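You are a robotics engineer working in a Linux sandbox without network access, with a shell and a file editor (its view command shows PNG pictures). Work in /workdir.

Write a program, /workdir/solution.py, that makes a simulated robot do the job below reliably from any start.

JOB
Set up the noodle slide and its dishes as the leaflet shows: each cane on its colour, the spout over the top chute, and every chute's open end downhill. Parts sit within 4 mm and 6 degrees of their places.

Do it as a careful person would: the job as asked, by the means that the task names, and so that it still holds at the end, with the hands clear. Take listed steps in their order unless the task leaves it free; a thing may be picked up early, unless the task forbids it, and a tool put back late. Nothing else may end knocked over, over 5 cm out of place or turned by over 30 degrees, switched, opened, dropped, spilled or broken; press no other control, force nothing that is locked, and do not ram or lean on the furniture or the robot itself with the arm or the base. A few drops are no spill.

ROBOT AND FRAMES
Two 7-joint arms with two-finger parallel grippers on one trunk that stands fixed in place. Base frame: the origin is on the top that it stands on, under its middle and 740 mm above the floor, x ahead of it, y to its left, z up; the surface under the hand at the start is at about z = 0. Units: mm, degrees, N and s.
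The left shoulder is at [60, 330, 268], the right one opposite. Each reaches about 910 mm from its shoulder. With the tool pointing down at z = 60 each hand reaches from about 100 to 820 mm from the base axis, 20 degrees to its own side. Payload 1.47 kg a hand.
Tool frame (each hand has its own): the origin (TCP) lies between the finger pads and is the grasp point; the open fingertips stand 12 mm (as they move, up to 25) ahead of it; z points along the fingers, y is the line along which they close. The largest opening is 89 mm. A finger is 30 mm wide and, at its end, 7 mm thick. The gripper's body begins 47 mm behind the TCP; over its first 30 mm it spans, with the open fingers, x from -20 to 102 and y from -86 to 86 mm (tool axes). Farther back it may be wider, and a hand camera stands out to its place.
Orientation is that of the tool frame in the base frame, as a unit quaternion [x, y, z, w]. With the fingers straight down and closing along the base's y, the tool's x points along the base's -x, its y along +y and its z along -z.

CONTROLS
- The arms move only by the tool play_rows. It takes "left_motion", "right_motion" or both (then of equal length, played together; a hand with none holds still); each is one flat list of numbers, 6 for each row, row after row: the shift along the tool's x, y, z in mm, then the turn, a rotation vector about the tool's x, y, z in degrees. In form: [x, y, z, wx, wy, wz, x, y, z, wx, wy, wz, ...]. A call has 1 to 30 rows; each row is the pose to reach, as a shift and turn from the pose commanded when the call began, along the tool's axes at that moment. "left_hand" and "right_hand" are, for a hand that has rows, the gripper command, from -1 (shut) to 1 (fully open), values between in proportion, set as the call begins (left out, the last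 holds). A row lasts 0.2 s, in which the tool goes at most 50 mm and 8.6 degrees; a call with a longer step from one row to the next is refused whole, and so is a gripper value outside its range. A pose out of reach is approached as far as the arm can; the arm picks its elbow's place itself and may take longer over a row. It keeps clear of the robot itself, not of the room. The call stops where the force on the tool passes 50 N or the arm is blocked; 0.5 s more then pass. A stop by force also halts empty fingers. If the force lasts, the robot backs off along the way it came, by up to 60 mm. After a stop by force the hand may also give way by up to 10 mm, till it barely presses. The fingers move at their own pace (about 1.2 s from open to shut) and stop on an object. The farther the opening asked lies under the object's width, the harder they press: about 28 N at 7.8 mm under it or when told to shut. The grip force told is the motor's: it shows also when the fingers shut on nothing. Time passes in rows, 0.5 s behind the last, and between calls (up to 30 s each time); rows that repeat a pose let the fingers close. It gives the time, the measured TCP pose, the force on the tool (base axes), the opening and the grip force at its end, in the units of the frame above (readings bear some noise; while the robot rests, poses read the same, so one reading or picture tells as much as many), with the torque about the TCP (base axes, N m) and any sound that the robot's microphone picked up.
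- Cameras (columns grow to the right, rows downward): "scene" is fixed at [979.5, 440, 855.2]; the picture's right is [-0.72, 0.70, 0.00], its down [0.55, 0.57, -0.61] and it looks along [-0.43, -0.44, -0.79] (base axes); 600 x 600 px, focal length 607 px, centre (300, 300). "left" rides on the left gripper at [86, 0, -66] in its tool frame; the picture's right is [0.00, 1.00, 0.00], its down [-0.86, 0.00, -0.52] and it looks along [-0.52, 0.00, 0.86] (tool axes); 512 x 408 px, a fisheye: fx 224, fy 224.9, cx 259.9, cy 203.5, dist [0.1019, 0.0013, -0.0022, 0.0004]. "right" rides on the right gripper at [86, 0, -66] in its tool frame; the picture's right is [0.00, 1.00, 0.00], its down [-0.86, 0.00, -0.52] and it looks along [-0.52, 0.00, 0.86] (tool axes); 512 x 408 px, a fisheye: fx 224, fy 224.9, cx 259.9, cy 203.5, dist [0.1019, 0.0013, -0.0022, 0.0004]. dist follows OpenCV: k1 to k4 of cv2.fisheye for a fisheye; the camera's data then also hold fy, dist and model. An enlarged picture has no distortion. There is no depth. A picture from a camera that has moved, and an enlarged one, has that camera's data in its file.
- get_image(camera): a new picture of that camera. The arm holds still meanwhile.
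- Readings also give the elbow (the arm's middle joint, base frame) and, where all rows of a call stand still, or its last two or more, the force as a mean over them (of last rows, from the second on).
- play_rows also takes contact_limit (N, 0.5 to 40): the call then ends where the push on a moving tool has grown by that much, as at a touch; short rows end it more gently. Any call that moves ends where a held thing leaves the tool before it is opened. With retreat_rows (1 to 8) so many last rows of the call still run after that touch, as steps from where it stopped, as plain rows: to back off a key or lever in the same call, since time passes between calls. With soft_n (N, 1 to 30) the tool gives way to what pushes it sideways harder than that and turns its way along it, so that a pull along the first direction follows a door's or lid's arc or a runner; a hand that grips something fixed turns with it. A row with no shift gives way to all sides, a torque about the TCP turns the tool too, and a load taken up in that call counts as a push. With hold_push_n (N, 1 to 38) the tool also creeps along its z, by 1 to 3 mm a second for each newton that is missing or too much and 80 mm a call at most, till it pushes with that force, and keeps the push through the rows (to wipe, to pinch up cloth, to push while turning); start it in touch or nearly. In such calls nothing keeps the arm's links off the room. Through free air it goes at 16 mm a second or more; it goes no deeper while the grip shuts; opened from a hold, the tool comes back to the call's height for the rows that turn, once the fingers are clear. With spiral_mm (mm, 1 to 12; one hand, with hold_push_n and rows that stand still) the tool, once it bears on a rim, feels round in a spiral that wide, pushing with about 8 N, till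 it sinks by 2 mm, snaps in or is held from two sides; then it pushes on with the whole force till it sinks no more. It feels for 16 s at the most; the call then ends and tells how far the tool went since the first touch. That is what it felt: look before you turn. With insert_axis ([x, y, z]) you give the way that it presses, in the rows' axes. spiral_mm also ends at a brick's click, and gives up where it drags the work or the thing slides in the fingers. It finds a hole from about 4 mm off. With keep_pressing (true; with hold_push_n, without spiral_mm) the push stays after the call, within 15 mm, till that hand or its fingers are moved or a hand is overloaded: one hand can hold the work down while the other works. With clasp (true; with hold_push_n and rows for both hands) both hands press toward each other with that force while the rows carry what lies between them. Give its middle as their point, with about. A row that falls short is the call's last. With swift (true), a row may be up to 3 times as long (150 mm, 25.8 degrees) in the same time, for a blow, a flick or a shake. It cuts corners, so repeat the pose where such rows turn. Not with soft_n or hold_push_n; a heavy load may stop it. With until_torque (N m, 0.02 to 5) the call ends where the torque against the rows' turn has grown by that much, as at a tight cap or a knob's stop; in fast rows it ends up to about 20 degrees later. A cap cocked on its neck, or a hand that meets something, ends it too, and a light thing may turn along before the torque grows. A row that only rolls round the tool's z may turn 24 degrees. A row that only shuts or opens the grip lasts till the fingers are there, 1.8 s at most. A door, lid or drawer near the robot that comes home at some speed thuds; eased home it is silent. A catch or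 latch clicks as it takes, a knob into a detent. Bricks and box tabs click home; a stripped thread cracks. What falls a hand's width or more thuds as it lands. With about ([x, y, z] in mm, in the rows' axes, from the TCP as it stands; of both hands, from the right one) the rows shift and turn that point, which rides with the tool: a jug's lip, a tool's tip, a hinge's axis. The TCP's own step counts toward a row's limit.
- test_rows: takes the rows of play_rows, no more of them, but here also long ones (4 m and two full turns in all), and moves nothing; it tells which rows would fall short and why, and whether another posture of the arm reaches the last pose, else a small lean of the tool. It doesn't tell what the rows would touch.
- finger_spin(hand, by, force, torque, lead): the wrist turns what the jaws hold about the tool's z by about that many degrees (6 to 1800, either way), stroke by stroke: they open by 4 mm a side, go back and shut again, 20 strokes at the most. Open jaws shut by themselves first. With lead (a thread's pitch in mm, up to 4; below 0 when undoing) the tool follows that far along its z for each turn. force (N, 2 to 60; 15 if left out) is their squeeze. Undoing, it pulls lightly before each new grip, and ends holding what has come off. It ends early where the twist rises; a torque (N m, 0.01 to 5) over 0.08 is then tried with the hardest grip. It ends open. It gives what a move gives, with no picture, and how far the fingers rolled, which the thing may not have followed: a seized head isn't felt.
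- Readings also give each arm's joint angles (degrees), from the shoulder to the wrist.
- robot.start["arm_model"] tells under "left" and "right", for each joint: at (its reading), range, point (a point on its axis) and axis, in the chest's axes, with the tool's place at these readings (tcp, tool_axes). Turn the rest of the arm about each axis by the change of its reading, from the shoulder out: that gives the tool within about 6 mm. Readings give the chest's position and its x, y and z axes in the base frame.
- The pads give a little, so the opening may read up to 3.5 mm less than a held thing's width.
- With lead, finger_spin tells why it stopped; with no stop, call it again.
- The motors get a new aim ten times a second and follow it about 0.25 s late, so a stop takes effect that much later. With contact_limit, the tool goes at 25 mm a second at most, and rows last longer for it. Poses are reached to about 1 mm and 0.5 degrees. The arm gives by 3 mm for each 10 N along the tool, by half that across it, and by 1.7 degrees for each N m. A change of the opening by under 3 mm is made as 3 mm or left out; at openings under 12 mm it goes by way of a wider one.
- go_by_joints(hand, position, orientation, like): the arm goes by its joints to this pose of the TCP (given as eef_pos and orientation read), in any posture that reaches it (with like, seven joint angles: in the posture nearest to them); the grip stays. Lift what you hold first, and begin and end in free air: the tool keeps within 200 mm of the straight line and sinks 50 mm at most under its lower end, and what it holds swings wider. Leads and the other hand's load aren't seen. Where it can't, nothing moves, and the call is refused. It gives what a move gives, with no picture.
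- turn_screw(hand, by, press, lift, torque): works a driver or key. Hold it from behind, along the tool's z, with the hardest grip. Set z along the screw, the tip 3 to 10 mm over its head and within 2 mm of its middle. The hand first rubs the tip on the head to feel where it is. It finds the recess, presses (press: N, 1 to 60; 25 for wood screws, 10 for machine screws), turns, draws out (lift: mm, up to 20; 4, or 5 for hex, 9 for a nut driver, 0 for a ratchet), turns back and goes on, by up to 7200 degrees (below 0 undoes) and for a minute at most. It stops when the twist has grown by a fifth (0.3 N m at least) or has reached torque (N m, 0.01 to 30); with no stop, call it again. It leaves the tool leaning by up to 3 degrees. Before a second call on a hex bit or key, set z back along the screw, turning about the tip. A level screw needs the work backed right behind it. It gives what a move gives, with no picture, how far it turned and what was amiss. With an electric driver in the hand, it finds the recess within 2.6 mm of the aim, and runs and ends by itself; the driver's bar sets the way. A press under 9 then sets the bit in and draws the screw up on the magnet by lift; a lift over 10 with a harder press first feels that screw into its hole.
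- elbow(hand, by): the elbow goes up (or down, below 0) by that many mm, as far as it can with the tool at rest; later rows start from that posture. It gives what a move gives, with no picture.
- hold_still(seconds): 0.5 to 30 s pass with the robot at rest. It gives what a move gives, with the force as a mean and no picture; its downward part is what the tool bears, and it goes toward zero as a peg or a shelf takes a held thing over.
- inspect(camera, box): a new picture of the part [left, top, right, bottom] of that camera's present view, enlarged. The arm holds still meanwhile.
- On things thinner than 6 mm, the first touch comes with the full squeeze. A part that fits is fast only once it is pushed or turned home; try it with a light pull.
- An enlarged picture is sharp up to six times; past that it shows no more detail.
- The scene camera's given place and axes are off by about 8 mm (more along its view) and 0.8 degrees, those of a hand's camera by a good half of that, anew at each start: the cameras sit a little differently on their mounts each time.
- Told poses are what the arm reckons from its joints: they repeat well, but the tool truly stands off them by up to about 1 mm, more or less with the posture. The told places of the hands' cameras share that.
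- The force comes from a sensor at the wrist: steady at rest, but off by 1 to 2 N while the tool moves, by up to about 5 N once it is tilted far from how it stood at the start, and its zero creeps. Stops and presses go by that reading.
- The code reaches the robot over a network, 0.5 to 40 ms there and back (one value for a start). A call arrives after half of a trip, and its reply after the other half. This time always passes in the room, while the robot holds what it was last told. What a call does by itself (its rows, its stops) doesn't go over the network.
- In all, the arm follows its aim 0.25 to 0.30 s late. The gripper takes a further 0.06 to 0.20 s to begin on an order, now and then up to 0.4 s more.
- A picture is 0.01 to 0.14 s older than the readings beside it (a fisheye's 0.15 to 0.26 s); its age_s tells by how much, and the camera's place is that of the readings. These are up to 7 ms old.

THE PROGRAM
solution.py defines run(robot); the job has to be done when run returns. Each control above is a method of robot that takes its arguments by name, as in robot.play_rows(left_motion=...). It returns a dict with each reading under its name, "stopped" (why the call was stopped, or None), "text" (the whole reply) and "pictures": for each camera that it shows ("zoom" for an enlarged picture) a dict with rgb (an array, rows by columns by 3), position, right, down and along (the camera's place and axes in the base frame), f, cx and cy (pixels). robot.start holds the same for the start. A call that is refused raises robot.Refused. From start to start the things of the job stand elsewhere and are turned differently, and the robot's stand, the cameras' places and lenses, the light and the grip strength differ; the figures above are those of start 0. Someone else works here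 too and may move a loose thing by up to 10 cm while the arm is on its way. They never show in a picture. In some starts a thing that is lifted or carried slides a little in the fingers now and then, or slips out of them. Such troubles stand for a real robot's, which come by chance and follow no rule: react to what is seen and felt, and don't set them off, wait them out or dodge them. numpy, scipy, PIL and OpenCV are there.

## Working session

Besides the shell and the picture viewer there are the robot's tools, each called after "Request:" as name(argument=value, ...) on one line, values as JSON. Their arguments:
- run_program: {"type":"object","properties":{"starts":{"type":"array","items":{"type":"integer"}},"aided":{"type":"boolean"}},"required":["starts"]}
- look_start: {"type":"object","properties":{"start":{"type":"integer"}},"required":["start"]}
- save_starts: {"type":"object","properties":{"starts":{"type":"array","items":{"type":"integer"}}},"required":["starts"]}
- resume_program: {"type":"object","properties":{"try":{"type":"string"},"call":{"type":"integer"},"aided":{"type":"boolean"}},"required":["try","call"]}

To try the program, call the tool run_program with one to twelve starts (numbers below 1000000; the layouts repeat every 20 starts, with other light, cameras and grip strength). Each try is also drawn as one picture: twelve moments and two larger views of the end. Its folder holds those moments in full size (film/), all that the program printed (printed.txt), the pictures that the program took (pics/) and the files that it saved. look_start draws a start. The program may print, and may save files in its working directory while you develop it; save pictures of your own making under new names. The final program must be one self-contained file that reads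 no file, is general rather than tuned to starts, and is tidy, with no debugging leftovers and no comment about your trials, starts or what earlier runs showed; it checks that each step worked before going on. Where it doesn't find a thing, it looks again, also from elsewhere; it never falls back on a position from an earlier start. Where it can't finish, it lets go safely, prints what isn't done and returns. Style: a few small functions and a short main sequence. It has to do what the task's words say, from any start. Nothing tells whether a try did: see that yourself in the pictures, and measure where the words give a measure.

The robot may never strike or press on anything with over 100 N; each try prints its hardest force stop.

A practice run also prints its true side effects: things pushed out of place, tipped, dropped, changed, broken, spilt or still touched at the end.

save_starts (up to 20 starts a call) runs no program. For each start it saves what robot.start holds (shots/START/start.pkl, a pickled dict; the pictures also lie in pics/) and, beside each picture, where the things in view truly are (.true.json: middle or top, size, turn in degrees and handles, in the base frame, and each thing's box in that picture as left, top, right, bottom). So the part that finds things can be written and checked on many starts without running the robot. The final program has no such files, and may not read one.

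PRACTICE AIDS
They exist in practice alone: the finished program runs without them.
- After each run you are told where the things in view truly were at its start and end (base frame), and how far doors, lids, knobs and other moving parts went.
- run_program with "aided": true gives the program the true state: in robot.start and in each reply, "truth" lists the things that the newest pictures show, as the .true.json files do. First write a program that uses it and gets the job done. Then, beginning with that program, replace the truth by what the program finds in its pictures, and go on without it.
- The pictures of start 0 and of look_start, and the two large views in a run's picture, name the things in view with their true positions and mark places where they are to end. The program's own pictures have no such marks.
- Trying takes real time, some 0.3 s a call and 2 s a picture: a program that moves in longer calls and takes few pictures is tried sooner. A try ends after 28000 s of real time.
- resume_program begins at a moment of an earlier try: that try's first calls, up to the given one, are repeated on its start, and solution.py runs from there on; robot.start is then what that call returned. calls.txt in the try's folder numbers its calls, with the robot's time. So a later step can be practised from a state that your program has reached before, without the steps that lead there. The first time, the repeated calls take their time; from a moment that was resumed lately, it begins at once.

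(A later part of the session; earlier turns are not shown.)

```bash
cd /workdir && cat src/e_plan.py
```

```text
# ---------------------------------------------------------------- planning

AMPLE = 22
BUDGET = 36
BACK_OFF = along_z(-48)
HOVER, LIFT = 12, 24
Grasp = namedtuple("Grasp", "pose width opening cost")
Plan = namedtuple("Plan", "arm thing at grasp source seat target")


class Seat(Thing):
    """A place for a part: how deep it sinks in there, whether any turn will do, and what speaks against it."""

    def __init__(self, kind, at, depth, any_turn=True, cost=0):
        super().__init__(kind, at)
        self.depth, self.any_turn, self.cost = depth, any_turn, cost

    def goal(self, at):
        return nearest_turn(self.pose, at) if self.any_turn else self.pose

    def bears(self, other):
        """Whether the part in the other seat rests on the part in this one."""
        return other.pose[2, 3] > self.pose[2, 3] + 1 and norm((other.pose - self.pose)[:2, 3]) < 45

    def holds(self, thing):
        turn = as_row(inv(self.goal(thing.pose)) @ thing.pose)[3:]
        return thing.kind == self.kind and norm(thing.middle - self.middle) < 3.2 and norm(turn) < 4.5


def cloud_of(things):
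    points = np.vstack([thing.points[::2] for thing in things])
    return np.float32(points[points[:, 2] > 3])


def clearance(shapes, tools, cloud):
    """The least room, up to AMPLE, between the cloud and the shapes that the tool carries through these poses."""
    room = AMPLE
    for shape in shapes:
        near = [cloud[:0]]
        for tool in tools:
            low = apply(tool, shape.middle)[2] - abs(tool[2, :3]) @ shape.half_size - AMPLE
            local = apply(np.float32(inv(tool)), cloud[cloud[:, 2] > low])
            near.append(local[(abs(local - shape.middle) < shape.half_size + AMPLE).all(1)])
        room = shape.distance(np.vstack(near)).min(initial=room)
    return room


def route(arm, start, end, shapes, cloud, lowest=0, detours=(0,), least=12):
    """The corners of the lowest way up, across and down that has ample room, or else the most; None below the least.

    Half way across it may lie to one side by any of the detours. Near its ends less room will do.
    """
    best, side = None, unit(np.cross(UP, (end - start)[:3, 3]))
    for height, detour in itertools.product(np.arange(max(lowest, min(start[2, 3], end[2, 3])), 480, 20), detours):
        rise, fall = arm.raised(start, height), arm.raised(end, height)
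        straight = [rise, *arm.way(rise, fall)]
        corners = [rise, pose(detour * side) @ straight[len(straight) // 2], fall] if detour else [rise, fall]
        way = np.array([rise, *arm.path(corners, 15)])
        if lowest or arm.strain(way[2:-3]).sum() < np.inf:
            room = min(2 * clearance(shapes, [*way[:3], *way[-3:]], cloud), clearance(shapes, way[3:-3], cloud))
            if room > least:
                best, least = [*corners, end], room
            if room == AMPLE:
                break
    return best


@lru_cache(None)
def grasps(kind):
    """Ways to take a part, as poses of the tool in the part's frame; the cost is low for a firm hold."""
    found = []
    for (width, end, length, cover), tilt in itertools.product(HOLDS[kind], (0, 10, 20, 30, 40, 50, 60, 75, 90)):
        bites = [(2, 8), (5, 6), (10, 6), (10, 10), (14, 14), (20, 6), (20, 18)]
        if tilt >= 30:
            corner_bite = (7 - 15.5 * np.cos(np.radians(tilt))) / np.sin(np.radians(tilt))
            bites += [(down, corner_bite) for down in (25, 45, length / 2)] + [(-7, 6)]
        for (down, bite), lean in itertools.product(bites, {tilt, -tilt}):
            tip = along_z(-down) @ pitch(180 + lean) @ along_z(bite)
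            x, _, z = apply(inv(tip), grid(0, 0, np.arange(-length, 0))).T
            contact = ((abs(x) < 15) & (z < 0)).sum()
            if contact >= min(length, cover) and z.min() > -55:
                for play, cost in ((11, 0), (5, 0.5)) if width < 70 else ((4.4, 0),):
                    cost += 60 / np.clip(contact, 8, 12 + length / 3) + tilt / 6 * (width < 10)
                    found.append(Grasp(end @ tip @ along_z(-finger_reach(width)), width, round(width + 2 * play), cost))
    return [grasp for grasp in found if fits_jaws(kind, grasp, grasp.pose)]


def fits_jaws(kind, grasp, tool):
    """Whether the hand, at this pose in a part's frame, is clear of the rest of the part."""
    points = apply(inv(tool), SHAPES[kind].surface[:, :3])
    beside = points[(abs(points[:, 1]) > grasp.width / 2 + 2.5) | (points[:, 2] < -40)]
    return clearance([hand_shape(grasp.width), hand_shape(grasp.opening), CAMERA_SHAPE], [np.eye(4)], beside) > 2


def effort(arm, tools):
    """What speaks against these poses of the tool, whatever stands about."""
    tilt = angle_between(tools[..., :3, 2], -UP)
    x, y, z = np.moveaxis(tools[..., :3, :] @ (0, 0, -WRIST_DEPTH, 1) - arm.shoulder, -1, 0)
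    across = np.degrees(np.arctan2(-arm.side * y, x))
    cost = arm.strain(tools) + (np.clip([tilt / 30, (across - 35) / 15, (-z - 70) / 40], 0, None) ** 2).sum(0)
    return np.where(tilt < 81, cost, np.inf)


def crowding(arm, tool, grasp, cloud):
    """A cost for the lack of room that the arm has at this pose and on its way there."""
    shapes = hand_shape(grasp.opening), CAMERA_SHAPE, hand_shape(grasp.width)
    room = lowest = min(Thing("hand", tool, shape).bottom for shape in shapes)
    if room > 2.5:
        near = cloud[norm(cloud - apply(tool, -150 * UP), axis=1) < 230]
        room = min(room, clearance(shapes, [tool], near))
    if room > 2.5:
        ways = [tool @ BACK_OFF, *(along_z(lift) @ tool @ BACK_OFF for lift in (50, 100)),
                *(along_z(lift) @ tool for lift in (30, 80))]
        limbs = norm(cloud[cloud[:, 2] > 50][::8, None] - arm.limbs(tool), axis=2).min() - 55
        room = min(room, limbs / 2, clearance(shapes[:2], ways, near))
    return (30 / min(room, 12) - 2.5 + max(20 - lowest, 0) / 8) if room > 2.5 else np.inf


def is_blind(arm, tool, at, cloud):
    """Whether something stands between the hand's camera and the foot of a part lifted from the pose at."""
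    eye = (tool @ arm.rig.cameras[arm.name].seat)[:3, 3]
    sight_line = np.linspace(eye, at[:3, 3], 40)[:-5] + (LIFT + HOVER) * UP
    return KDTree(sight_line).query(cloud[cloud[:, 2] > sight_line[:, 2].min()], distance_upper_bound=9)[0].min() < 9


class Stances:
    """An arm's poses at a thing, for each grasp and each turn about the thing's axis, and their costs so far."""

    def __init__(self, arm, thing, at, level, cloud):
        """Among the turns is one with the jaws level for a thing at the pose level."""
        self.arm, self.thing, self.at, self.cloud, self.checked = arm, thing, at, cloud, set()
        first = np.degrees(np.arctan2(level[2, 1], level[2, 0]))
        angles = (0, 180) if thing.kind == "chute" else first + np.arange(0, 360, 15)
        self.tools = at @ [spin(angle) for angle in angles] @ [[grasp.pose] for grasp in grasps(thing.kind)]
        self.costs = effort(arm, self.tools) + arm.strain(along_z(45) @ self.tools).clip(0, 6) / 2

    def shun(self, tools):
        for tool in tools:
            change = self.tools - tool
            self.costs += (norm(change[..., :3], axis=(2, 3)) < 0.6) * (2 + 3 * (norm(change[..., 3], axis=2) < 15))

    def check(self, index, turn):
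        """Adds the cost of crowding to a pose, once; tells whether the pose is possible."""
        if (index, turn) not in self.checked:
            self.checked.add((index, turn))
            kind, tool, grasp = self.thing.kind, self.tools[index, turn], grasps(self.thing.kind)[index]
            cost = crowding(self.arm, tool, grasp, self.cloud)
            fits = cost < np.inf and (kind not in KEYED or fits_jaws(kind, grasp, inv(self.at) @ tool))
            self.costs[index, turn] += cost + 3 * is_blind(self.arm, tool, self.at, self.cloud) if fits else np.inf
        return self.costs[index, turn] < np.inf


def handlings(arms, choices, seats, things, shunned):
    """Pairs of stances, at a part and at a seat."""
    for arm, thing in itertools.product(arms, choices):
        cloud = cloud_of(other for other in things if other is not thing)
        targets = [Stances(arm, seat, seat.pose, (seat if seat.any_turn else thing).pose, cloud) for seat in seats]
        for end in either_way_up(thing.shape.middle[2])[:1 + ("cane" in thing.kind)]:
            source = Stances(arm, thing, thing.pose @ end, thing.pose @ end, cloud)
            source.shun(shunned)
            yield from ((source, target) for target in targets)


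def easiest(source, target, index):
    """The least cost so far of a grasp, and its turns at the source and the target."""
    here, there = source.costs[index], target.costs[index]
    start, end = (here.argmin(), there.argmin()) if target.thing.any_turn else [(here + there).argmin()] * 2
    return here[start] + there[end] + target.thing.cost + grasps(source.thing.kind)[index].cost, start, end


def ranked_plans(pairs):
    """For each grasp that is possible at both stances of a pair, its plan; the easiest come first."""
    queue = sorted((easiest(*pair, index), number, index) for number, pair in enumerate(pairs)
                   for index in np.flatnonzero(pair[0].costs.min(1) + pair[1].costs.min(1) < BUDGET))
    while queue and queue[0][0][0] < BUDGET:
        (cost, start, end), number, index = heapq.heappop(queue)
        source, target = pairs[number]
        possible = source.check(index, start) and target.check(index, end)
        if possible and easiest(source, target, index) == (cost, start, end):
            yield Plan(source.arm, source.thing, source.at, grasps(source.thing.kind)[index],
                       source.tools[index, start], target.thing, target.tools[index, end])
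        else:
            heapq.heappush(queue, (easiest(source, target, index), number, index))


def has_route(plan, things):
    shapes = hand_shape(plan.grasp.width), CAMERA_SHAPE, plan.thing.shape.moved(inv(plan.source) @ plan.at)
    lifted, over_seat = along_z(LIFT) @ plan.source, along_z(plan.seat.depth + LIFT) @ plan.target
    return route(plan.arm, lifted, over_seat, shapes, cloud_of(thing for thing in things if thing is not plan.thing))


def choose_plan(arms, choices, seats, things, shunned):
    """The easiest way to bring one of the choices to one of the seats, or None. Shunned poses have failed before."""
    blocked = []
    for plan in ranked_plans(list(handlings(arms, choices, seats, things, shunned))):
        if not any(plan.arm is other.arm and is_near(plan.source, other.source, 20, 25)
                   and is_near(plan.target, other.target, 20, 25) for other in blocked):
            if has_route(plan, things):
                return plan
            blocked.append(plan)
        if len(blocked) == 25:
            break
    return None
```

```bash
cd /workdir && cat src/f_table.py
```

```text
# ---------------------------------------------------------------- what is on the table

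SURE, LIKELY, DOUBTFUL = 0.65, 0.52, 0.36
MIDDLE = np.array([550.0, -40.0, 0.0])
SIDES = {"dish tray": np.array([470.0, -350.0, 0.0]), "cane tray": np.array([470.0, 270.0, 0.0])}


def attitudes(kind, fallen):
    """Turns in which a part may rest: as it is laid out, or after a fall."""
    if not fallen:
        tilts = [(0, 0), (37, 0), (90, 0)] if kind == "spout" else [(0, 0)]
    elif kind == "chute":
        tilts = itertools.product((0, 35, 70, 95, 135, 180), (-40, -20, 0, 20, 40))
    else:
        tilts = itertools.product(range(0, 91, 15) if "cane" in kind else range(0, 181, 30), [0])
    step = (1100 if fallen else 650) / SHAPES[kind].radius
    return [spin(yaw) @ pose(turn=(slope, 0, 0)) @ pitch(tilt) @ spin(90) for tilt, slope in tilts
            for yaw in spaced(0, 360, step if kind in KEYED else step / (abs(np.sin(np.radians(tilt))) + 1e-3))]


def sight(model, yaws, views, centre, half_width, depth=0):
    """The best match for a big, level thing near centre, or None; it may seem up to depth off the table."""
    spots = centre * (1, 1, 0) + grid(*[spaced(-half_width, half_width, 5)] * 2, 0)
    things = distinct(guesses(model, [spin(yaw) for yaw in yaws], views, spots), 5)
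    for thing in things:
        home_in(thing, views, [], (4, 4, 0.6 * depth, 0.03 * depth, 0.03 * depth, 2))
        fit([thing], views, {thing: (9, 9, depth, 0.05 * depth, 0.05 * depth, 2)}, [])
    rated = {thing: match(thing, views, [])[0] for thing in things}
    return max((thing for thing in things if rated[thing] > 0.42), key=rated.get, default=None)


def track(thing, views, others):
    """Follows a big, level thing that may have slid a little."""
    home_in(thing, views, others, (3, 3, 0, 0, 0, 1), (2, 1))
    fit([thing], views, {thing: (3, 3, 0, 0, 0, 1)}, others)


class Table:
    """What is known to stand on the table: the base with its filled seats, the fixed things and the loose parts."""

    def __init__(self, rig):
        self.rig, self.base, self.fixed = rig, None, {}
        self.seats = [Seat(kind, seat, depth, kind not in KEYED) for kind, seat, depth in STEPS]
        self.built, self.loose, self.hints = [], [], []

    @property
    def things(self):
        return [thing for thing in (self.base, *self.fixed.values()) if thing] + self.built + self.loose

    @property
    def empty(self):
        return [seat for seat in self.seats if seat not in self.built]

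    @property
    def uppermost(self):
        """The built parts that bear no other; they vouch for those under them, which they hide."""
        return [seat for seat in self.built if not any(map(seat.bears, self.built))]

    @property
    def missing(self):
        return Counter(seat.kind for seat in self.empty) - Counter(thing.kind for thing in self.loose)

    def add(self, thing):
        """Notes a part as built if it sits in its seat, else as loose."""
        if "cane" in thing.kind and thing.lean > 90:
            thing.pose = thing.pose @ either_way_up(thing.shape.middle[2])[1]
        seat = next((seat for seat in self.empty if seat.holds(thing)), None)
        if seat:
            self.built += [lower for lower in self.empty if lower.bears(seat)] + [seat]
        else:
            self.loose.append(thing)

    def remove(self, thing):
        self.built, self.loose = ([known for known in group if known is not thing] for group in (self.built, self.loose))

    def go(self, arm, end):
        """Takes the hand to end: an empty one high over everything, a loaded one low.

        A cane is held deep enough to slide far down in the fingers, and gets room for that where there is some.
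        """
        def corners(loads, lowest=0, detours=(0, 60, -60, 120, -120)):
            cloud = cloud_of(self.things) if self.base else np.empty((0, 3))
            shapes = hand_shape(round(arm.opening)), CAMERA_SHAPE, *loads
            return route(arm, arm.pose, end, shapes, cloud, lowest, detours, least=8)

        if arm.load:
            load, sagged = (arm.load.shape.moved(inv(arm.pose) @ along_z(-sag) @ arm.held.pose) for sag in (0, 12))
            way = ("cane" in arm.load.kind and corners([load, sagged])) or corners([load])
        else:
            way = corners([], HEADROOM, (0,))
        if not way:
            raise Setback(f"the {arm.name} hand has no clear way")
        arm.travel(way)

    def park(self, but=None):
        for arm in self.rig.arms.values():
            if arm is not but and gap(arm.pose, arm.park) > 20:
                self.go(arm, arm.park)

    def circle(self, centre, radius, angles, lean=0.35, arm=None):
        """Views of a place by a hand's camera, from these sides."""
        arm = arm or min(self.rig.arms.values(), key=lambda a: norm(a.shoulder - centre))
        self.park(but=arm)
        views = []
        for angle, roll in zip(angles, itertools.cycle((50, 150, 240, 150))):
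            self.go(arm, arm.viewpoint(centre, lean * spin(angle * arm.side)[:2, 0], roll))
            arm.grip(OPEN)
            views += self.rig.look(ball(centre, radius), arm.name)
        return views

    def look_round(self, centre, radius, angles=(180, 80, -30)):
        self.park()
        return self.rig.look(ball(centre + 30 * UP, radius + 30), "scene") + self.circle(centre, radius, angles)

    def find_base(self):
        for by_hand, centre in itertools.product((False, True), (MIDDLE, *SIDES.values())):
            views = self.circle(centre, 260, [180]) if by_hand else self.rig.look(ball(centre, 260), "scene")
            base = sight(Thing("base"), range(0, 360, 4), views, centre, 150, 20)
            if base:
                return base
        raise Setback("the base is not to be seen")

    def calibrate(self):
        """Finds the base, and from it how each camera truly sits and how it renders colours."""
        base = self.find_base()
        yaw, centre = as_row(base.pose)[5], base.middle * (1, 1, 0)
        views = self.rig.look(ball(centre, 200), "scene")
        views += [view for arm in self.rig.arms.values() for view in self.circle(centre, 175, (180, 90, 0), arm=arm)]
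        sighted = {view: sight(base, [yaw], [view], centre, 60, 20) for view in views}
        marks = grid((-100, 0, 100), (-80, 0, 80), BOARD_TOP)
        pixels = {view: view.project(apply(thing.pose, marks)) for view, thing in sighted.items() if thing}
        if len({view.camera for view in pixels}) < 3:
            raise Setback("a camera does not show the base")
        play = {camera.mount: (6, 6, 15, 0.7, 0.7, 0.7) for camera in self.rig.cameras.values()}

        def misfit(values):
            base.pose = pose(centre + (*values[:2], 0)) @ spin(yaw + values[2])
            for mount, row in zip(play, values[3:].reshape(3, 6) * list(play.values())):
                mount.pose = pose(row[:3], row[3:])
            return np.r_[np.ravel([v.project(apply(base.pose, marks)) - seen for v, seen in pixels.items()]), values[3:]]

        misfit(least_squares(misfit, np.zeros(21)).x)
        play.update({view.offset: (0.5, 0.5, 0.5, 0.1, 0.1, 0.1) for view in views[1:]})
        fit([base], pixels, {base: (5, 5, 0, 0, 0, 2), **play}, [], (2, 2, 1.5, 1, 1))
        rings = apply(base.pose, np.vstack([(x, y, BOARD_TOP + 6) + (RING_BORE[kind] + 2) * radials(20, 4)
                                            for kind in RINGS for x, y in RINGS[kind]]))
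        for view in pixels:
            view.camera.cream = np.median(tints(view.sample(view.project(rings)[None])[0]), 0)
        self.set_base(base.pose)

    def set_base(self, at):
        self.base = Thing("base", at)
        for seat, step in zip(self.seats, STEPS):
            seat.pose = at @ step.seat
        for thing in self.loose:
            self.remove(thing)
            self.add(thing)

    def find_leaflet(self):
        self.park()
        behind = self.base.middle * (0.4, 1, 1)
        views = self.rig.look(ball(behind + 100 * UP, 400), "scene")
        views += [view for arm in self.rig.arms.values()
                  for view in self.circle(behind + (50, 150 * arm.side, 0), 260, [25], 0.6, arm)]
        leaflet = sight(Thing("leaflet"), np.arange(-30, 31, 1.5), views, behind, 220, 20)
        if not leaflet:
            raise Setback("the leaflet is not to be seen")
        return leaflet

    def survey(self):
        self.park()
        self.calibrate()
        self.fixed["leaflet"] = self.find_leaflet()
        for tray, side in SIDES.items():
            views = self.look_round(side, 260)
            self.fixed[tray] = sight(Thing(tray), np.arange(-30, 31, 1.5), views, side, 150)
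            self.search(views, side, 290, fallen=False)

    def study(self, thing):
        """Looks closely at a thing from several sides, and tells whether it is there."""
        angles, lean = ((0, 90, 180, 270), 0.7) if thing.lean > 15 else ((130, 0), 0.45)
        views = self.circle(thing.middle, thing.shape.radius + 20, angles, lean)
        views += self.rig.look(ball(thing.middle, thing.shape.radius + 20), "scene")
        return pin_down(thing, views, self.things, rivals=tipped(thing)) > LIKELY

    def spots(self, centre, radius, fallen):
        """Where round centre a part may rest; one that has fallen may lie on top of anything."""
        spots = centre * (1, 1, 0) + grid(*[spaced(-radius, radius, 7 if fallen else 5)] * 2, 3)
        if fallen:
            cloud = cloud_of([self.base, *self.built, *self.loose])
            above = np.vstack([spots + height * UP for height in range(7, 210, 7)])
            spots = np.vstack([spots, above[(KDTree(cloud).query(above, distance_upper_bound=25)[0] < 25) | (above[:, 2] < 22)]])
        return spots[spots[:, 0] > 170]

    def search(self, views, centre, radius, fallen):
        """Looks in the views for the missing parts round centre."""
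        spots = self.spots(centre, radius, fallen)
        for keyed in (False, True):
            found = []
            for kind, count in self.missing.items():
                if (kind in KEYED) == keyed or (keyed and not fallen):
                    guessed = guesses(Thing(kind), attitudes(kind, fallen), views, spots, self.things)
                    if fallen:
                        guessed = [(home_in(thing, views, self.things, (5, 5, 5, *thing.shape.turns(8).clip(0, 15))), thing)
                                   for thing in distinct(guessed, 20, self.things)]
                    found += distinct(guessed, count + 3, self.things)
            for thing in sorted(found, key=lambda thing: -pin_down(thing, views, self.things)):
                if self.missing[thing.kind] and not thing.clashes(self.things) and self.confirm(thing, views):
                    self.add(thing)

    def confirm(self, thing, views):
        score, shown = match(thing, views, self.things)
        return (score > SURE and shown > 2.5 and thing.lean < 15) or (score > 0.47 and self.study(thing))

    def complete(self):
        """Searches till no part is missing: near where one was lost, then all over the table from other sides."""
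        rounds = [(hint * (1, 1, 0), 150, (180, 80, -30)) for hint in self.hints]
        near = self.hints[0] if self.hints else MIDDLE
        rounds += [(place, 220, (120, 20, -100)) for place in sorted(grid((350, 600), (-400, -40, 320), 0),
                                                                    key=lambda place: norm(place - near))]
        for centre, radius, angles in rounds:
            if self.missing:
                self.search(self.look_round(centre, radius + 30, angles), centre, radius, fallen=True)
        self.hints = []

    def recheck(self, thing):
        """Looks whether a part is still about where it was."""
        self.remove(thing)
        seen = thing.copy()
        if self.study(seen):
            self.add(seen)
        else:
            self.hints.append(thing.middle)

    def follow_base(self, views):
        """Finds the base again, with all that is built on it; it slides easily."""
        into = inv(self.base.pose)
        whole = Thing("base", self.base.pose, Shape(
            [solid.moved(into @ thing.pose) for thing in (self.base, *self.built) for solid in thing.shape.solids], 3.5))
        track(whole, views, self.loose)
        if match(whole, views, self.loose)[0] < DOUBTFUL:
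            views = self.look_round(whole.middle, 260)
            whole = sight(whole, as_row(whole.pose)[5] + np.arange(-45, 46, 3), views, whole.middle, 140)
        if not whole:
            raise Setback("the base is not to be seen")
        self.set_base(whole.pose)

    def watch(self):
        """Checks that everything is still where it was, and finds what is not."""
        self.park()
        views = self.rig.look(ball(self.base.middle + 70 * UP, 210), "scene")
        self.follow_base(views)
        for tray, side in SIDES.items():
            if any(norm(thing.middle - side) < 320 for thing in self.loose):
                views += self.rig.look(ball(side + 30 * UP, 290), "scene")
                if self.fixed[tray]:
                    track(self.fixed[tray], views, self.things)
        for thing in self.uppermost + self.loose:
            score, shown = match(thing, views, self.things)
            if shown > 0.4 and score < DOUBTFUL:
                self.recheck(thing)
        self.complete()

    def review(self):
        """Measures the built parts once more, from several sides."""
        views = self.look_round(self.base.middle + 40 * UP, 190)
        fit([self.base, *self.built], views, {view.offset: (1.5, 1.5, 1, 0.15, 0.15, 0.15) for view in views}, self.things)
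        for seat in self.uppermost:
            seen = seat.copy()
            score = pin_down(seen, views, [thing for thing in self.things if thing is not seat], rivals=tipped(seen))
            if score < LIKELY or not (seat.holds(seen) or match(seat, views, self.things)[0] > 0.8 * score):
                self.recheck(seat)

    def align(self, thing, views, rivals, slack=3):
        """Fits a part and the views together, so that it is known against what it is to sit on."""
        play = {view.offset: (1.5, 1.5, 1, 0.15, 0.15, 0.15) for view in views}
        others = [*self.things, thing]
        on_base = self.base.shape.distance(apply(inv(self.base.pose), [thing.middle * (1, 1, 0)]))[0] < 1
        anchors = [self.base, *self.built] if on_base else [self.fixed[tray] for tray in SIDES if self.fixed[tray]]
        anchors = [anchor for anchor in anchors if anchor.kind != "basket"]
        fit(anchors, views, play, others, (3, 2, 1.5))
        score = pin_down(thing, views, others, slack, known=True, rivals=rivals)
        fit([*anchors, thing], views, {thing: (2, 2, 2, 1.5, 1.5, 3), **play}, others, (1.5, 1, 0.8, 0.6))
        in_place = not on_base or sum(evidence(anchor, views, others) for anchor in anchors) > 0
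        return max(score, match(thing, views, others)[0]) if in_place else 0
```

```bash
cd /workdir && cat src/g_steps.py; cat dev/debug.py; cat build
```

```text
# ---------------------------------------------------------------- the steps

def rests(table, thing, tilt, cost=0):
    """Free places on the trays where a part can be stood or laid, at this tilt, for a new grasp."""
    if thing.kind in SOCKETS and not tilt:
        tray = table.fixed[TRAYS[thing.kind]]
        seats = [Seat(thing.kind, tray.pose @ socket @ spin(angle), PIN_LENGTH, thing.kind == "spout", cost)
                 for socket in SOCKETS[thing.kind] for angle in (0, 180) if tray]
        cloud = cloud_of(other for other in table.things if other is not tray and (other is not thing or thing.lean < 15))
        yield from (seat for seat in seats if clearance([seat.shape], [seat.pose], cloud) > 5)
        return
    cloud = cloud_of(other for other in table.things if other is not thing)
    low, tall = (KDTree(cloud[cloud[:, 2] > height, :2]) for height in (TRAY_TOP + 1, 25))
    trays = filter(None, map(table.fixed.get, SIDES))
    for tray, x, yaw in itertools.product(trays, (-100, 0, 100), range(0, 360, 45) if tilt else [0]):
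        attitude = spin(yaw) @ pitch(tilt) @ spin(np.copysign(90, thing.pose[2, 1]))
        spots = apply(tray.pose, grid(spaced(x - 45, x + 45, 10), spaced(-100, 100, 10), TRAY_TOP))
        outlines = (spots[:, None] + thing.resting(attitude, 0 * UP).points[:60])[..., :2]
        floor, room = (tree.query(outlines)[0].min(1) for tree in (low, tall))
        best = (floor.clip(0, 15) + room.clip(0, 150) / 15 - 30 * (norm((spots - thing.middle)[:, :2], axis=1) < 50)).argmax()
        if room[best] > 25 and (floor[best] > 6 or tilt):
            at = thing.resting(attitude, spots[best]).pose
            yield Seat(thing.kind, at, 36 if tilt else 10, cost=cost + 4 * (floor[best] <= 6))


def plans(table, seat, shunned):
    """Moves that help to fill the seat, best first, with None for those that can't be made.

    A part that can't go straight to its seat is first put there turned round, or is stood or laid down in the open;
    so is one that is in the way.
    """
    def move(choices, seats, things=table.things):
        return choose_plan(table.rig.arms.values(), choices, seats, things, shunned)

    def aside(thing):
        upright, others = list(rests(table, thing, 0)), [other for other in table.things if other is not thing]
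        if thing.kind == seat.kind and thing.lean < 15:
            yield move([thing], [rest for rest in upright if move([rest], [seat], others)])
        yield move([thing], upright)
        upright += [seat, *turned] if thing.kind == seat.kind else []
        laid = list(rests(table, thing, 72 if thing.kind in ("lid", "basket") else 88))
        laid.sort(key=lambda rest: rest.cost + norm(rest.middle - thing.middle) / 100)
        easiest_laying = move([thing], laid)
        if easiest_laying:
            yield from (move([thing], [rest]) for rest in laid[:24] if move([rest], upright, others))
            yield easiest_laying

    def is_on_base(thing):
        return table.base.shape.distance(apply(inv(table.base.pose), thing.points[:100] * (1, 1, 0))).min() <= 0

    turned = [Seat(seat.kind, seat.pose @ spin(180), seat.depth, seat.kind == "spout", 4)] if seat.kind in KEYED else []
    parts = [thing for thing in table.loose if thing.kind == seat.kind]
    fallen = sorted((thing for thing in parts if thing.lean > 15 or is_on_base(thing)), key=lambda thing: -thing.lean)
    for thing in table.loose:
        yield from aside(thing) if is_on_base(thing) and thing not in parts else ()
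    for thing in fallen:
        yield move([thing], [seat, *(turned if thing.lean > 15 else []), *rests(table, thing, 0, 6)])
        yield from aside(thing)
    yield move(parts, [seat])
    for part in parts:
        for thing in sorted(table.loose, key=lambda thing: norm(thing.middle - part.middle)):
            yield from aside(thing) if norm(thing.middle - part.middle) < 170 and thing not in fallen else ()


def plan_move(table, seat, shunned):
    plan = next(filter(None, plans(table, seat, shunned)), None)
    if not plan:
        for thing in table.loose:
            if thing.kind == seat.kind:
                table.recheck(thing)
        raise Setback("it is not to be found" if table.missing[seat.kind] else "no hand can take it")
    return plan


def sighted(table, plan, *camera_names):
    """The pose in which the hand, close to the part, sees it; None if it is not about where the plan has it."""
    seen = plan.thing.copy(plan.at)
    views = table.rig.look(seen.around(25), *camera_names)
    score = pin_down(seen, views, [thing for thing in table.things if thing is not plan.thing], 3, known=True)
    at = seen.pose if seen.kind in KEYED else nearest_turn(seen.pose, plan.at)
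    source = at @ inv(plan.at) @ plan.source
    return at if score > DOUBTFUL and is_near(source, plan.source, 7, 12) else None


def pick(table, plan):
    arm, thing, grasp = plan.arm, plan.thing, plan.grasp
    table.park(but=arm)
    arm.grip(grasp.opening)
    table.go(arm, plan.source @ BACK_OFF)
    at = sighted(table, plan, arm.name, "scene")
    if at is None:
        table.recheck(thing)
        raise Setback("it was not where it had been seen")
    source = at @ inv(plan.at) @ plan.source
    arm.slide(source @ BACK_OFF)
    between_fingers = arm.slide(source, 5, contact_limit=4) and sighted(table, plan, arm.name) is not None
    if between_fingers:
        arm.grip(0)
    if not between_fingers or not max(grasp.width - 5, 1) < arm.opening < grasp.width + 3:
        let_go(arm, grasp)
        table.recheck(thing)
        raise Setback("the fingers did not get hold of it")
    table.remove(thing)
    arm.load, arm.load_width = thing.copy(inv(source) @ at), arm.opening
    arm.slide(along_z(LIFT) @ arm.pose, 6)


def line_up(table, arm, seat):
    """Brings the part in the hand over its seat by sight; gives the pose of the tool that seats it."""
    for slack in (3, 6, 9, 3, 3):
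        views = table.rig.look(arm.held.around(45), arm.name, "scene")
        held = arm.held
        if table.align(held, views, slid(held, arm.pose), slack) < DOUBTFUL or not is_near(held.pose, arm.held.pose, 40, 50):
            continue
        arm.load.pose = inv(arm.pose) @ held.pose
        target = seat.goal(held.pose) @ inv(arm.load.pose)
        hover = along_z(seat.depth + HOVER) @ target
        if is_near(hover, arm.pose, 4, 3.5):
            return target
        arm.slide(hover)
    raise Setback("it can't be lined up with its seat")


def hook_in(arm, target):
    """Sets the basin's far edge against the inside of its ring and levels it there; held by its wall, it would tip."""
    goal = target @ arm.load.pose
    away = unit((goal - target)[:3, 3] * (1, 1, 0))
    edge = goal[:3, 3] + RING_BORE["basin"] * away
    over, *inside = (pose(edge + out * away + height * UP, tilt * np.cross(UP, away)) @ pose(-edge) @ target
                     for out, height, tilt in ((-4, 10, 6), (-4, 6, 6), (-3, 3, 6), (-1, 2.5, 6), (1, 2, 6),
                                               (1.3, 2, 4.5), (1.3, 2, 3), (1.3, 2, 1.5), (1, 2, 0), (0, 2, 0)))
    arm.slide(over)
    arm.follow(inside, contact_limit=12)


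def sink(arm, seat, target):
    """Lowers the part till it touches, and tells whether it went into its seat; if not, lifts it off again."""
    arm.slide(along_z(seat.depth + 4) @ target)
    if seat.kind == "basin":
        hook_in(arm, target)
    touched = not arm.slide(along_z(-7) @ target, 1.5, contact_limit=6)
    if (touched or seat.lean > 15) and arm.pose[2, 3] - target[2, 3] < seat.depth / 2:
        return True
    arm.slide(along_z(seat.depth + 4) @ target, 5)
    return False


def insert(table, plan):
    """Carries the part to its seat and feels for it, in ever wider circles round where it is seen."""
    arm, seat, hover = plan.arm, plan.seat, along_z(plan.seat.depth + HOVER)
    table.go(arm, along_z(seat.depth + LIFT) @ plan.target)
    arm.slide(hover @ plan.target, 3, contact_limit=6)
    for radius in np.array([1, 2, 3]) * (0.7 if seat.depth < PIN_LENGTH else 1.5):
        target = line_up(table, arm, seat)
        shifts = [0 * UP] + [radius * spin(angle)[:3, 0] for angle in (0, 120, 240, 60, 180, 300)]
        if any(sink(arm, seat, pose(shift) @ target) for shift in shifts):
            return
        arm.slide(hover @ target)
    raise Setback("it does not go into its seat")


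def let_go(arm, grasp):
    """Opens the fingers and draws them back; gives the part that they held."""
    thing, arm.load = arm.held, None
    arm.grip(grasp.opening)
    arm.slide(arm.pose @ BACK_OFF, 12)
    return thing


def put_back(table, plan):
    """Sets the part down where it came from or, failing that, where the hand is."""
    arm = plan.arm
    with suppress(Setback):
        table.go(arm, along_z(2 * LIFT) @ nearest_turn(plan.at, plan.source @ arm.load.pose) @ inv(arm.load.pose))
    if arm.load:
        arm.slide(along_z(-arm.held.bottom - 3) @ arm.pose, 2, contact_limit=6)
        table.recheck(let_go(arm, plan.grasp))


def advance(table, seat, shunned):
    """Makes one move towards filling the seat, and checks where the part has ended up."""
    plan = plan_move(table, seat, shunned)
    shunned.append(plan.source)
    try:
        pick(table, plan)
        insert(table, plan)
    except Setback:
        table.hints.append(plan.arm.pose[:3, 3])
        if plan.arm.load:
            put_back(table, plan)
        raise
    thing = let_go(plan.arm, plan.grasp)
    seen = thing.copy()
    views = table.rig.look(seen.around(35), plan.arm.name, "scene")
    if table.align(seen, views, tipped(seen)) > DOUBTFUL and seat.holds(seen):
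        table.add(seen)
    else:
        table.recheck(thing)


def attempt(what, action, *arguments, tries=1):
    """Tells whether the action worked at one of these tries."""
    for _ in range(tries):
        try:
            action(*arguments)
            return True
        except Setback as setback:
            print(f"{what}: {setback}")
    return False


def build(table):
    """Fills the seats in the leaflet's order, till all are seen to be filled or one has used up its tries."""
    tries, shunned = Counter(), defaultdict(list)
    while attempt("looking round", table.watch, tries=3):
        if not table.empty:
            attempt("last look", table.review, tries=3)
        seat = next(iter(table.empty), None)
        if not seat or tries[seat] >= 12:
            return
        tries[seat] += 4 if table.missing[seat.kind] else 1
        attempt(seat.kind, advance, table, seat, shunned[seat])


def run(robot):
    table = Table(Rig(robot))
    if attempt("survey", table.survey, tries=4):
        build(table)
    attempt("parking", table.park, tries=3)
    print("Not done: " + ", ".join(seat.kind for seat in table.empty) if table.empty else "The noodle slide is set up.")


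# ---- debug wrapper
import pickle as _pk, time as _tm, traceback as _tb
np.set_printoptions(precision=1,suppress=True,linewidth=250)
_LOG=open('log.txt','w');_D={'views':[],'snaps':[]};_G={}
def _log(*a): _LOG.write(' '.join('%.2f'%x if isinstance(x,float) else str(x) for x in a)+'\n');_LOG.flush()
def _row(M): return np.r_[M[:3,3],np.degrees(M[:2,2]),np.degrees(np.arctan2(M[1,0],M[0,0]))]
def _true(t):
    c=[x for x in _G.get('truth',[]) if x['name'].replace(' banded','').endswith(t.kind)]
    if not c: return ''
    x=min(c,key=lambda x:norm(x['centre']-t.middle));return f"true-est {np.r_[x['centre'][:2]-t.middle[:2],x['foot_top_z'][0]-t.bottom]} tilt {x['tilt']} yaw {x['yaw']}"
def _fmt(x):
    if isinstance(x,Thing): return f'<{x.kind} {_row(x.pose)} {_true(x)}>'
    if isinstance(x,View): return f'v{x.n}'
    if isinstance(x,Arm): return x.name
    if isinstance(x,Plan): return f'PLAN {x.arm.name} {_fmt(x.thing)} w {x.grasp.width}/{x.grasp.opening} seatc {x.seat.cost} src {_row(x.source)} roll {x.arm.roll(x.source):.0f} dst {_row(x.target)} roll {x.arm.roll(x.target):.0f}'
    if isinstance(x,np.ndarray): return str(_row(x) if x.shape==(4,4) else x)
    if isinstance(x,list): return ','.join(map(_fmt,x)) if x and isinstance(x[0],View) else ''
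    if isinstance(x,Table): return ''
    return '%.2f'%x if isinstance(x,float) else str(x)
def _snap(name,a):
    T=_G.get('table');vs=[x for x in a if isinstance(x,list) and x and isinstance(x[0],View)]
    _D['snaps'].append(dict(name=name,views=[(v.n,v.pose.copy()) for v in (vs[0] if vs else [])],args=[(x.kind,x.pose.copy()) for x in a if isinstance(x,Thing)],built=[(t.kind,t.pose.copy()) for t in T.things if t not in T.loose],loose=[(t.kind,t.pose.copy()) for t in T.loose],cams={k:(c.mount.pose.copy(),c.cream,c.seat) for k,c in T.rig.cameras.items()},call=_G.get('n')))
    return len(_D['snaps'])-1
def _wrap(owner,name,enter=False,quiet=lambda:False):
    f=owner[name] if isinstance(owner,dict) else getattr(owner,name)
    def g(*a,**k):
        if isinstance(a[0],Table): _G['table']=a[0]
        if quiet(): return f(*a,**k)
        t0=_tm.process_time();n=_snap(name,a);_G.setdefault('stack',[]).append(name)
        if enter: _log('>>',name,f's{n}','call',_G.get('n'),*map(_fmt,a))
        try: r=f(*a,**k)
        except Setback as e: _log('!!',name,e);raise
        finally: _G['stack'].pop()
        if not enter or r is not None: _log('  =',name,f's{n}-{_snap(name+" end",a)}',*map(_fmt,a),'->',_fmt(r),'cpu %.1f'%(_tm.process_time()-t0))
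        return r
    owner.__setitem__(name,g) if isinstance(owner,dict) else setattr(owner,name,g)
for _n in('search','study','survey','review','recheck'):_wrap(Table,_n,True)
for _n in('align','calibrate'):_wrap(Table,_n)
for _n in('advance','put_back'):_wrap(globals(),_n,True)
for _n in('plan_move','sink'):_wrap(globals(),_n)
_wrap(globals(),'pin_down',quiet=lambda:_G['stack'][-1:] in(['align'],['search']))
_sv=Table.survey
def _survey(self):
    _sv(self);_log('FIXED',*[_fmt(t) for t in (self.base,*self.fixed.values())])
Table.survey=_survey
_fb=Table.follow_base
def _follow_base(self,views):
    old=self.base.pose;_fb(self,views);_log('  = base s%d'%_snap('watch',[views]),_fmt(views),'moved',np.round(_row(inv(old)@self.base.pose)[[0,1,5]],2).tolist(),' '.join('%.2f'%match(t,views,self.things)[0] for t in [self.base,*self.built]))
Table.follow_base=_follow_base
_ad=Table.add
def _add(self,t):
    new=getattr(t,'_k',0)==0;t._k=1;_ad(self,t)
    if new:_log('  + ',_fmt(t),'loose' if t in self.loose else 'BUILT %s'%_row(inv(self.built[-1].goal(t.pose))@t.pose))
Table.add=_add
_vi=View.__init__
def _vinit(self,picture,camera,parts):
    _vi(self,picture,camera,parts);self.n=len(_D['views'])
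    _D['views'].append(dict(pic={**picture,'rgb':cv2.imencode('.png',picture['rgb'])[1]},cream=camera.cream,cam=_G['cam'],parts=[(p.kind,p.pose,p.shape.solids[-1].low[1]*2) for p in parts]))
View.__init__=_vinit
_rc=Rig.call
def _call(self,control,**k):
    if self.state['t']>_G.get('cap',5000):raise TimeoutError
    r=_rc(self,control,**k);_G['n']=_G.get('n',0)+1
    if control=='inspect':
        _G['cam']=k['camera'];_G['truth']=r.get('truth',[])+[x for x in _G.get('truth',[]) if x['t']==self.state['t'] or len(_G['table'].loose)<2]
        for x in _G['truth']:x.setdefault('t',self.state['t'])
        return r
    h=k.get('hand') or ('left' if 'left_motion' in k else 'right');a=self.arms[h]
    _log('    .',_G['n'],r['t'],h[0],control if control!='play_rows' else len(k[h+'_motion'])//6,*[x for x in k if 'motion' not in x and 'axis' not in x],_row(a.pose),'F',np.array(r[h+'_force']),'w',str(a.opening),'el',round(r[h+'_elbow'][2]),np.int32(r[h+'_joint angles']),r['stopped'] or '',*[f'{x}={r[x]}' for x in r if x not in self.robot.start and not any(w in x for w in('allow a turn','mean force','hardest press','so far'))])
    return r
Rig.call=_call
_af=Arm.follow
def _follow(self,poses,**o):
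    r=_af(self,poses,**o)
    if poses and not r and not o and not any('hand' in x for x in o):_log('        miss',r,(self.pose-poses[-1])[:3,3],as_row(self.pose@inv(poses[-1]))[3:])
    return r
Arm.follow=_follow
_run=run
def run(robot):
    t0=_tm.time()
    try:_run(robot)
    except Exception:_log(_tb.format_exc());print(_tb.format_exc()[-600:])
    finally:
        _log('END cpu',_tm.process_time(),'real',_tm.time()-t0)
        T=_G['table']
        if T.base:_D['final']=robot.inspect(camera='scene',box=T.rig.cameras['scene'].box(np.eye(4),ball(T.base.middle+90*UP,215)))['pictures']['zoom']['rgb']
        _D['start']={**T.rig.state,'pictures':{k:{**c.picture,'rgb':c.picture['rgb'][:,:,:0]} for k,c in T.rig.cameras.items()}};b=_pk.dumps(_D)
        for i in range(0,len(b),19000000):open('log%02d.pkl'%(i//19000000),'wb').write(b[i:i+19000000])
#!/bin/bash
cd /workdir; cat src/*.py > solution.py; [ "$1" != final ] && cat dev/debug.py $@ >> solution.py; python3 -m py_compile solution.py; wc -l solution.py
```

```bash
cd /workdir && cat dev/fin.py; cat tmp/mk.py; cat tmp/t29.py; cat tmp/t28.py; cat tmp/t26.py; ./py dev/fin.py 022
```

```text
import sys,pickle,numpy as np,cv2,glob
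ims=[]
for d in sorted(glob.glob(f'runs/{sys.argv[1]}_*')):
    try: D=pickle.loads(b''.join(open(f,'rb').read() for f in sorted(glob.glob(d+'/log*.pkl'))))
    except Exception as e: print(d,e);continue
    im=cv2.resize(D['final'],(560,560),interpolation=cv2.INTER_AREA).copy();cv2.putText(im,d[5:],(5,20),0,.7,(255,0,0),2);ims.append(im)
while len(ims)%4: ims.append(0*ims[0])
cv2.imwrite('tmp/a.png',np.vstack([np.hstack(ims[i:i+4]) for i in range(0,len(ims),4)])[:,:,::-1])
from off import *
class R: start=pickle.load(open('shots/0/start.pkl','rb'))
LAY=pickle.load(open('tmp/layouts.pkl','rb'))
def unrow(r,sign=1):
    zx,zy=np.radians(r[3:5]);z=unit([zx,zy,sign*np.sqrt(max(1-zx*zx-zy*zy,1e-4))]);c,s=np.cos(np.radians(r[5])),np.sin(np.radians(r[5]))
    x=unit([c,s,-(c*z[0]+s*z[1])/z[2]]);M=pose(r[:3]);M[:3,:3]=np.c_[x,np.cross(z,x),z];return M
def mk(s):
    T=Table(Rig(R));tr=truth(s);T.set_base(tr[0].pose);L=LAY[s%20];w=L['ex']['white cane']
    T.fixed={'leaflet':Thing('leaflet',L['fixed']['leaflet']),'dish tray':Thing('dish tray',pose((w[0]+115,w[1]-85,0))),'cane tray':Thing('cane tray',pose((w[0]+115,w[1]+505,0)))}
    if s%20 in(10,13,18):T.fixed['cane tray'].pose=L['fixed']['cane tray']
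    T.loose=tr[1:]+[Thing(k,unrow(r)) for k,r in L['ex'].items()]
    return T
def upto(T,k):
    for st in T.seats[:k]:
        T.remove([t for t in T.loose if t.kind==st.kind][0])
    T.built=T.seats[:k];return T
def short(p,T): return ' '.join(pstr(p,T).replace('. ',' ').replace('.]',']').replace('[ ','[').split())
def solve(T,st,n=4,show=True):
    for i in range(n):
        t0=time.time()
        try:p=plan_move(T,st,[])
        except Setback as e: print('   FAIL',e,'%.0fs'%(time.time()-t0));return 0
        if show or i or p.seat is not st:print('   %.0fs'%(time.time()-t0),short(p,T),flush=True)
        T.remove(p.thing);T.add(p.thing.copy(p.target@inv(p.source)@p.at))
        if st in T.built:return i+1
    print('   NOT SOLVED');return 0
exec(open('tmp/mk.py').read())
import re
AM=R.start['arm_model'];CH=np.array(R.start['chest position'])
def fk(h,j):
    m=AM[h];M=np.eye(4);Ms=[]
    for i in range(7):
        p=np.array(m['point'][i])+CH;M=M@pose(p,np.array(m['axis'][i])*(j[i]-m['at'][i]))@pose(-p);Ms.append(M)
    P=np.array([apply(Ms[i],np.array(m['point'][i])+CH) for i in range(7)]+[apply(M,np.array(m['tcp'])+CH)]);A=np.array([Ms[i][:3,:3]@m['axis'][i] for i in range(7)])
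    return P,A
def calls(name):
    for l in open(f'runs/{name}/log.txt'):
        m=re.match(r'    \. (\d+) \S+ ([lr]) (\S+) .*?\[([^\]]*)\] F .* el \d+ \[([^\]]*)\]',l)
        if m: yield int(m[1]),{'l':'left','r':'right'}[m[2]],np.array(m[4].split(),float),np.array(m[5].split(),float)
def leaf(name):
    l=[l for l in open(f'runs/{name}/log.txt') if l.startswith('FIXED')][0];return Thing('leaflet',unrow(np.array(re.search(r'leaflet \[([^\]]*)',l)[1].split(),float)))
if __name__=='__main__':
  print(AM['right']);
  for name,a,b in(('022_start70',36,133),('022_start73',36,105),('022_start85',36,99),('022_start62',36,99),('022_start77',620,710)):
    K=KDTree(leaf(name).points);res=[]
    for n,h,p,j in calls(name):
        if a<=n<=b:
            P,A=fk(h,j);d=[K.query(np.linspace(P[i],P[k],30))[0].min() for i,k in((1,3),(3,5),(5,7))]
            hs=[K.query(P[1]+s*60*A[1])[0] for s in(1,-1)]
            res.append((min(*d,*hs),n,h,np.round(d),np.round(hs),p[:5].round(),j))
    print(name)
    for r in sorted(res,key=lambda r:r[0])[:5]:print('  ',*r[1:])
from off import *
for name in sys.argv[1:]:
    r=Run(name);L=None;last=None;out=[]
    for i,sn in enumerate(r.D['snaps']):
        if sn['name']!='watch':continue
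        r.at(i)
        if L is None:L=[t for t in r.things if t.kind=='leaflet'][0];L0=L.pose.copy();last=np.zeros(3)
        n=r.views[0].n;vs=r.views+[r.view(k) for k in(n+1,n+2) if k<len(r.D['views']) and r.D['views'][k]['cam']=='scene' and r.D['views'][k-1]['cam']=='scene']
        o=[t for t in r.things if t.kind!='leaflet']
        home_in(L,vs,o,(8,8,0,0,0,2.5),(4,2,1));fit([L],vs,{L:(3,3,0,0,0,1)},o)
        d=as_row(inv(L0)@L.pose)[[0,1,5]]
        if norm((d-last)*(1,1,3))>1.5:out.append(f"call {sn['call']} {d.round(1)} {match(L,vs,o)[0]:.2f}");last=d
    print(name,*out,'%.2f'%match(L,vs,o)[0],flush=True)
exec(open('tmp/mk.py').read())
import resource,cProfile,pstats
T=upto(mk(3),16);T.fixed['leaflet'].pose=unrow(np.array([368.8,17.8,6.5,-.3,.1,1.9]));T.loose=[Thing('spout',unrow(np.array([354.4,-279,22,-1.7,57.2,1.4])))]
cp=choose_plan
def choose_plan(arms,ch,seats,things,sh):
    t0=time.time();p=cp(arms,ch,seats,things,sh);print(len(seats),p is not None,'%.1fs'%(time.time()-t0),resource.getrusage(0).ru_maxrss//1000,end=' | ',flush=True);return p
cProfile.run('solve(T,T.seats[16])','tmp/prof');pstats.Stats('tmp/prof').sort_stats('cumtime').print_stats(18)
runs/022_start63 Ran out of input
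```

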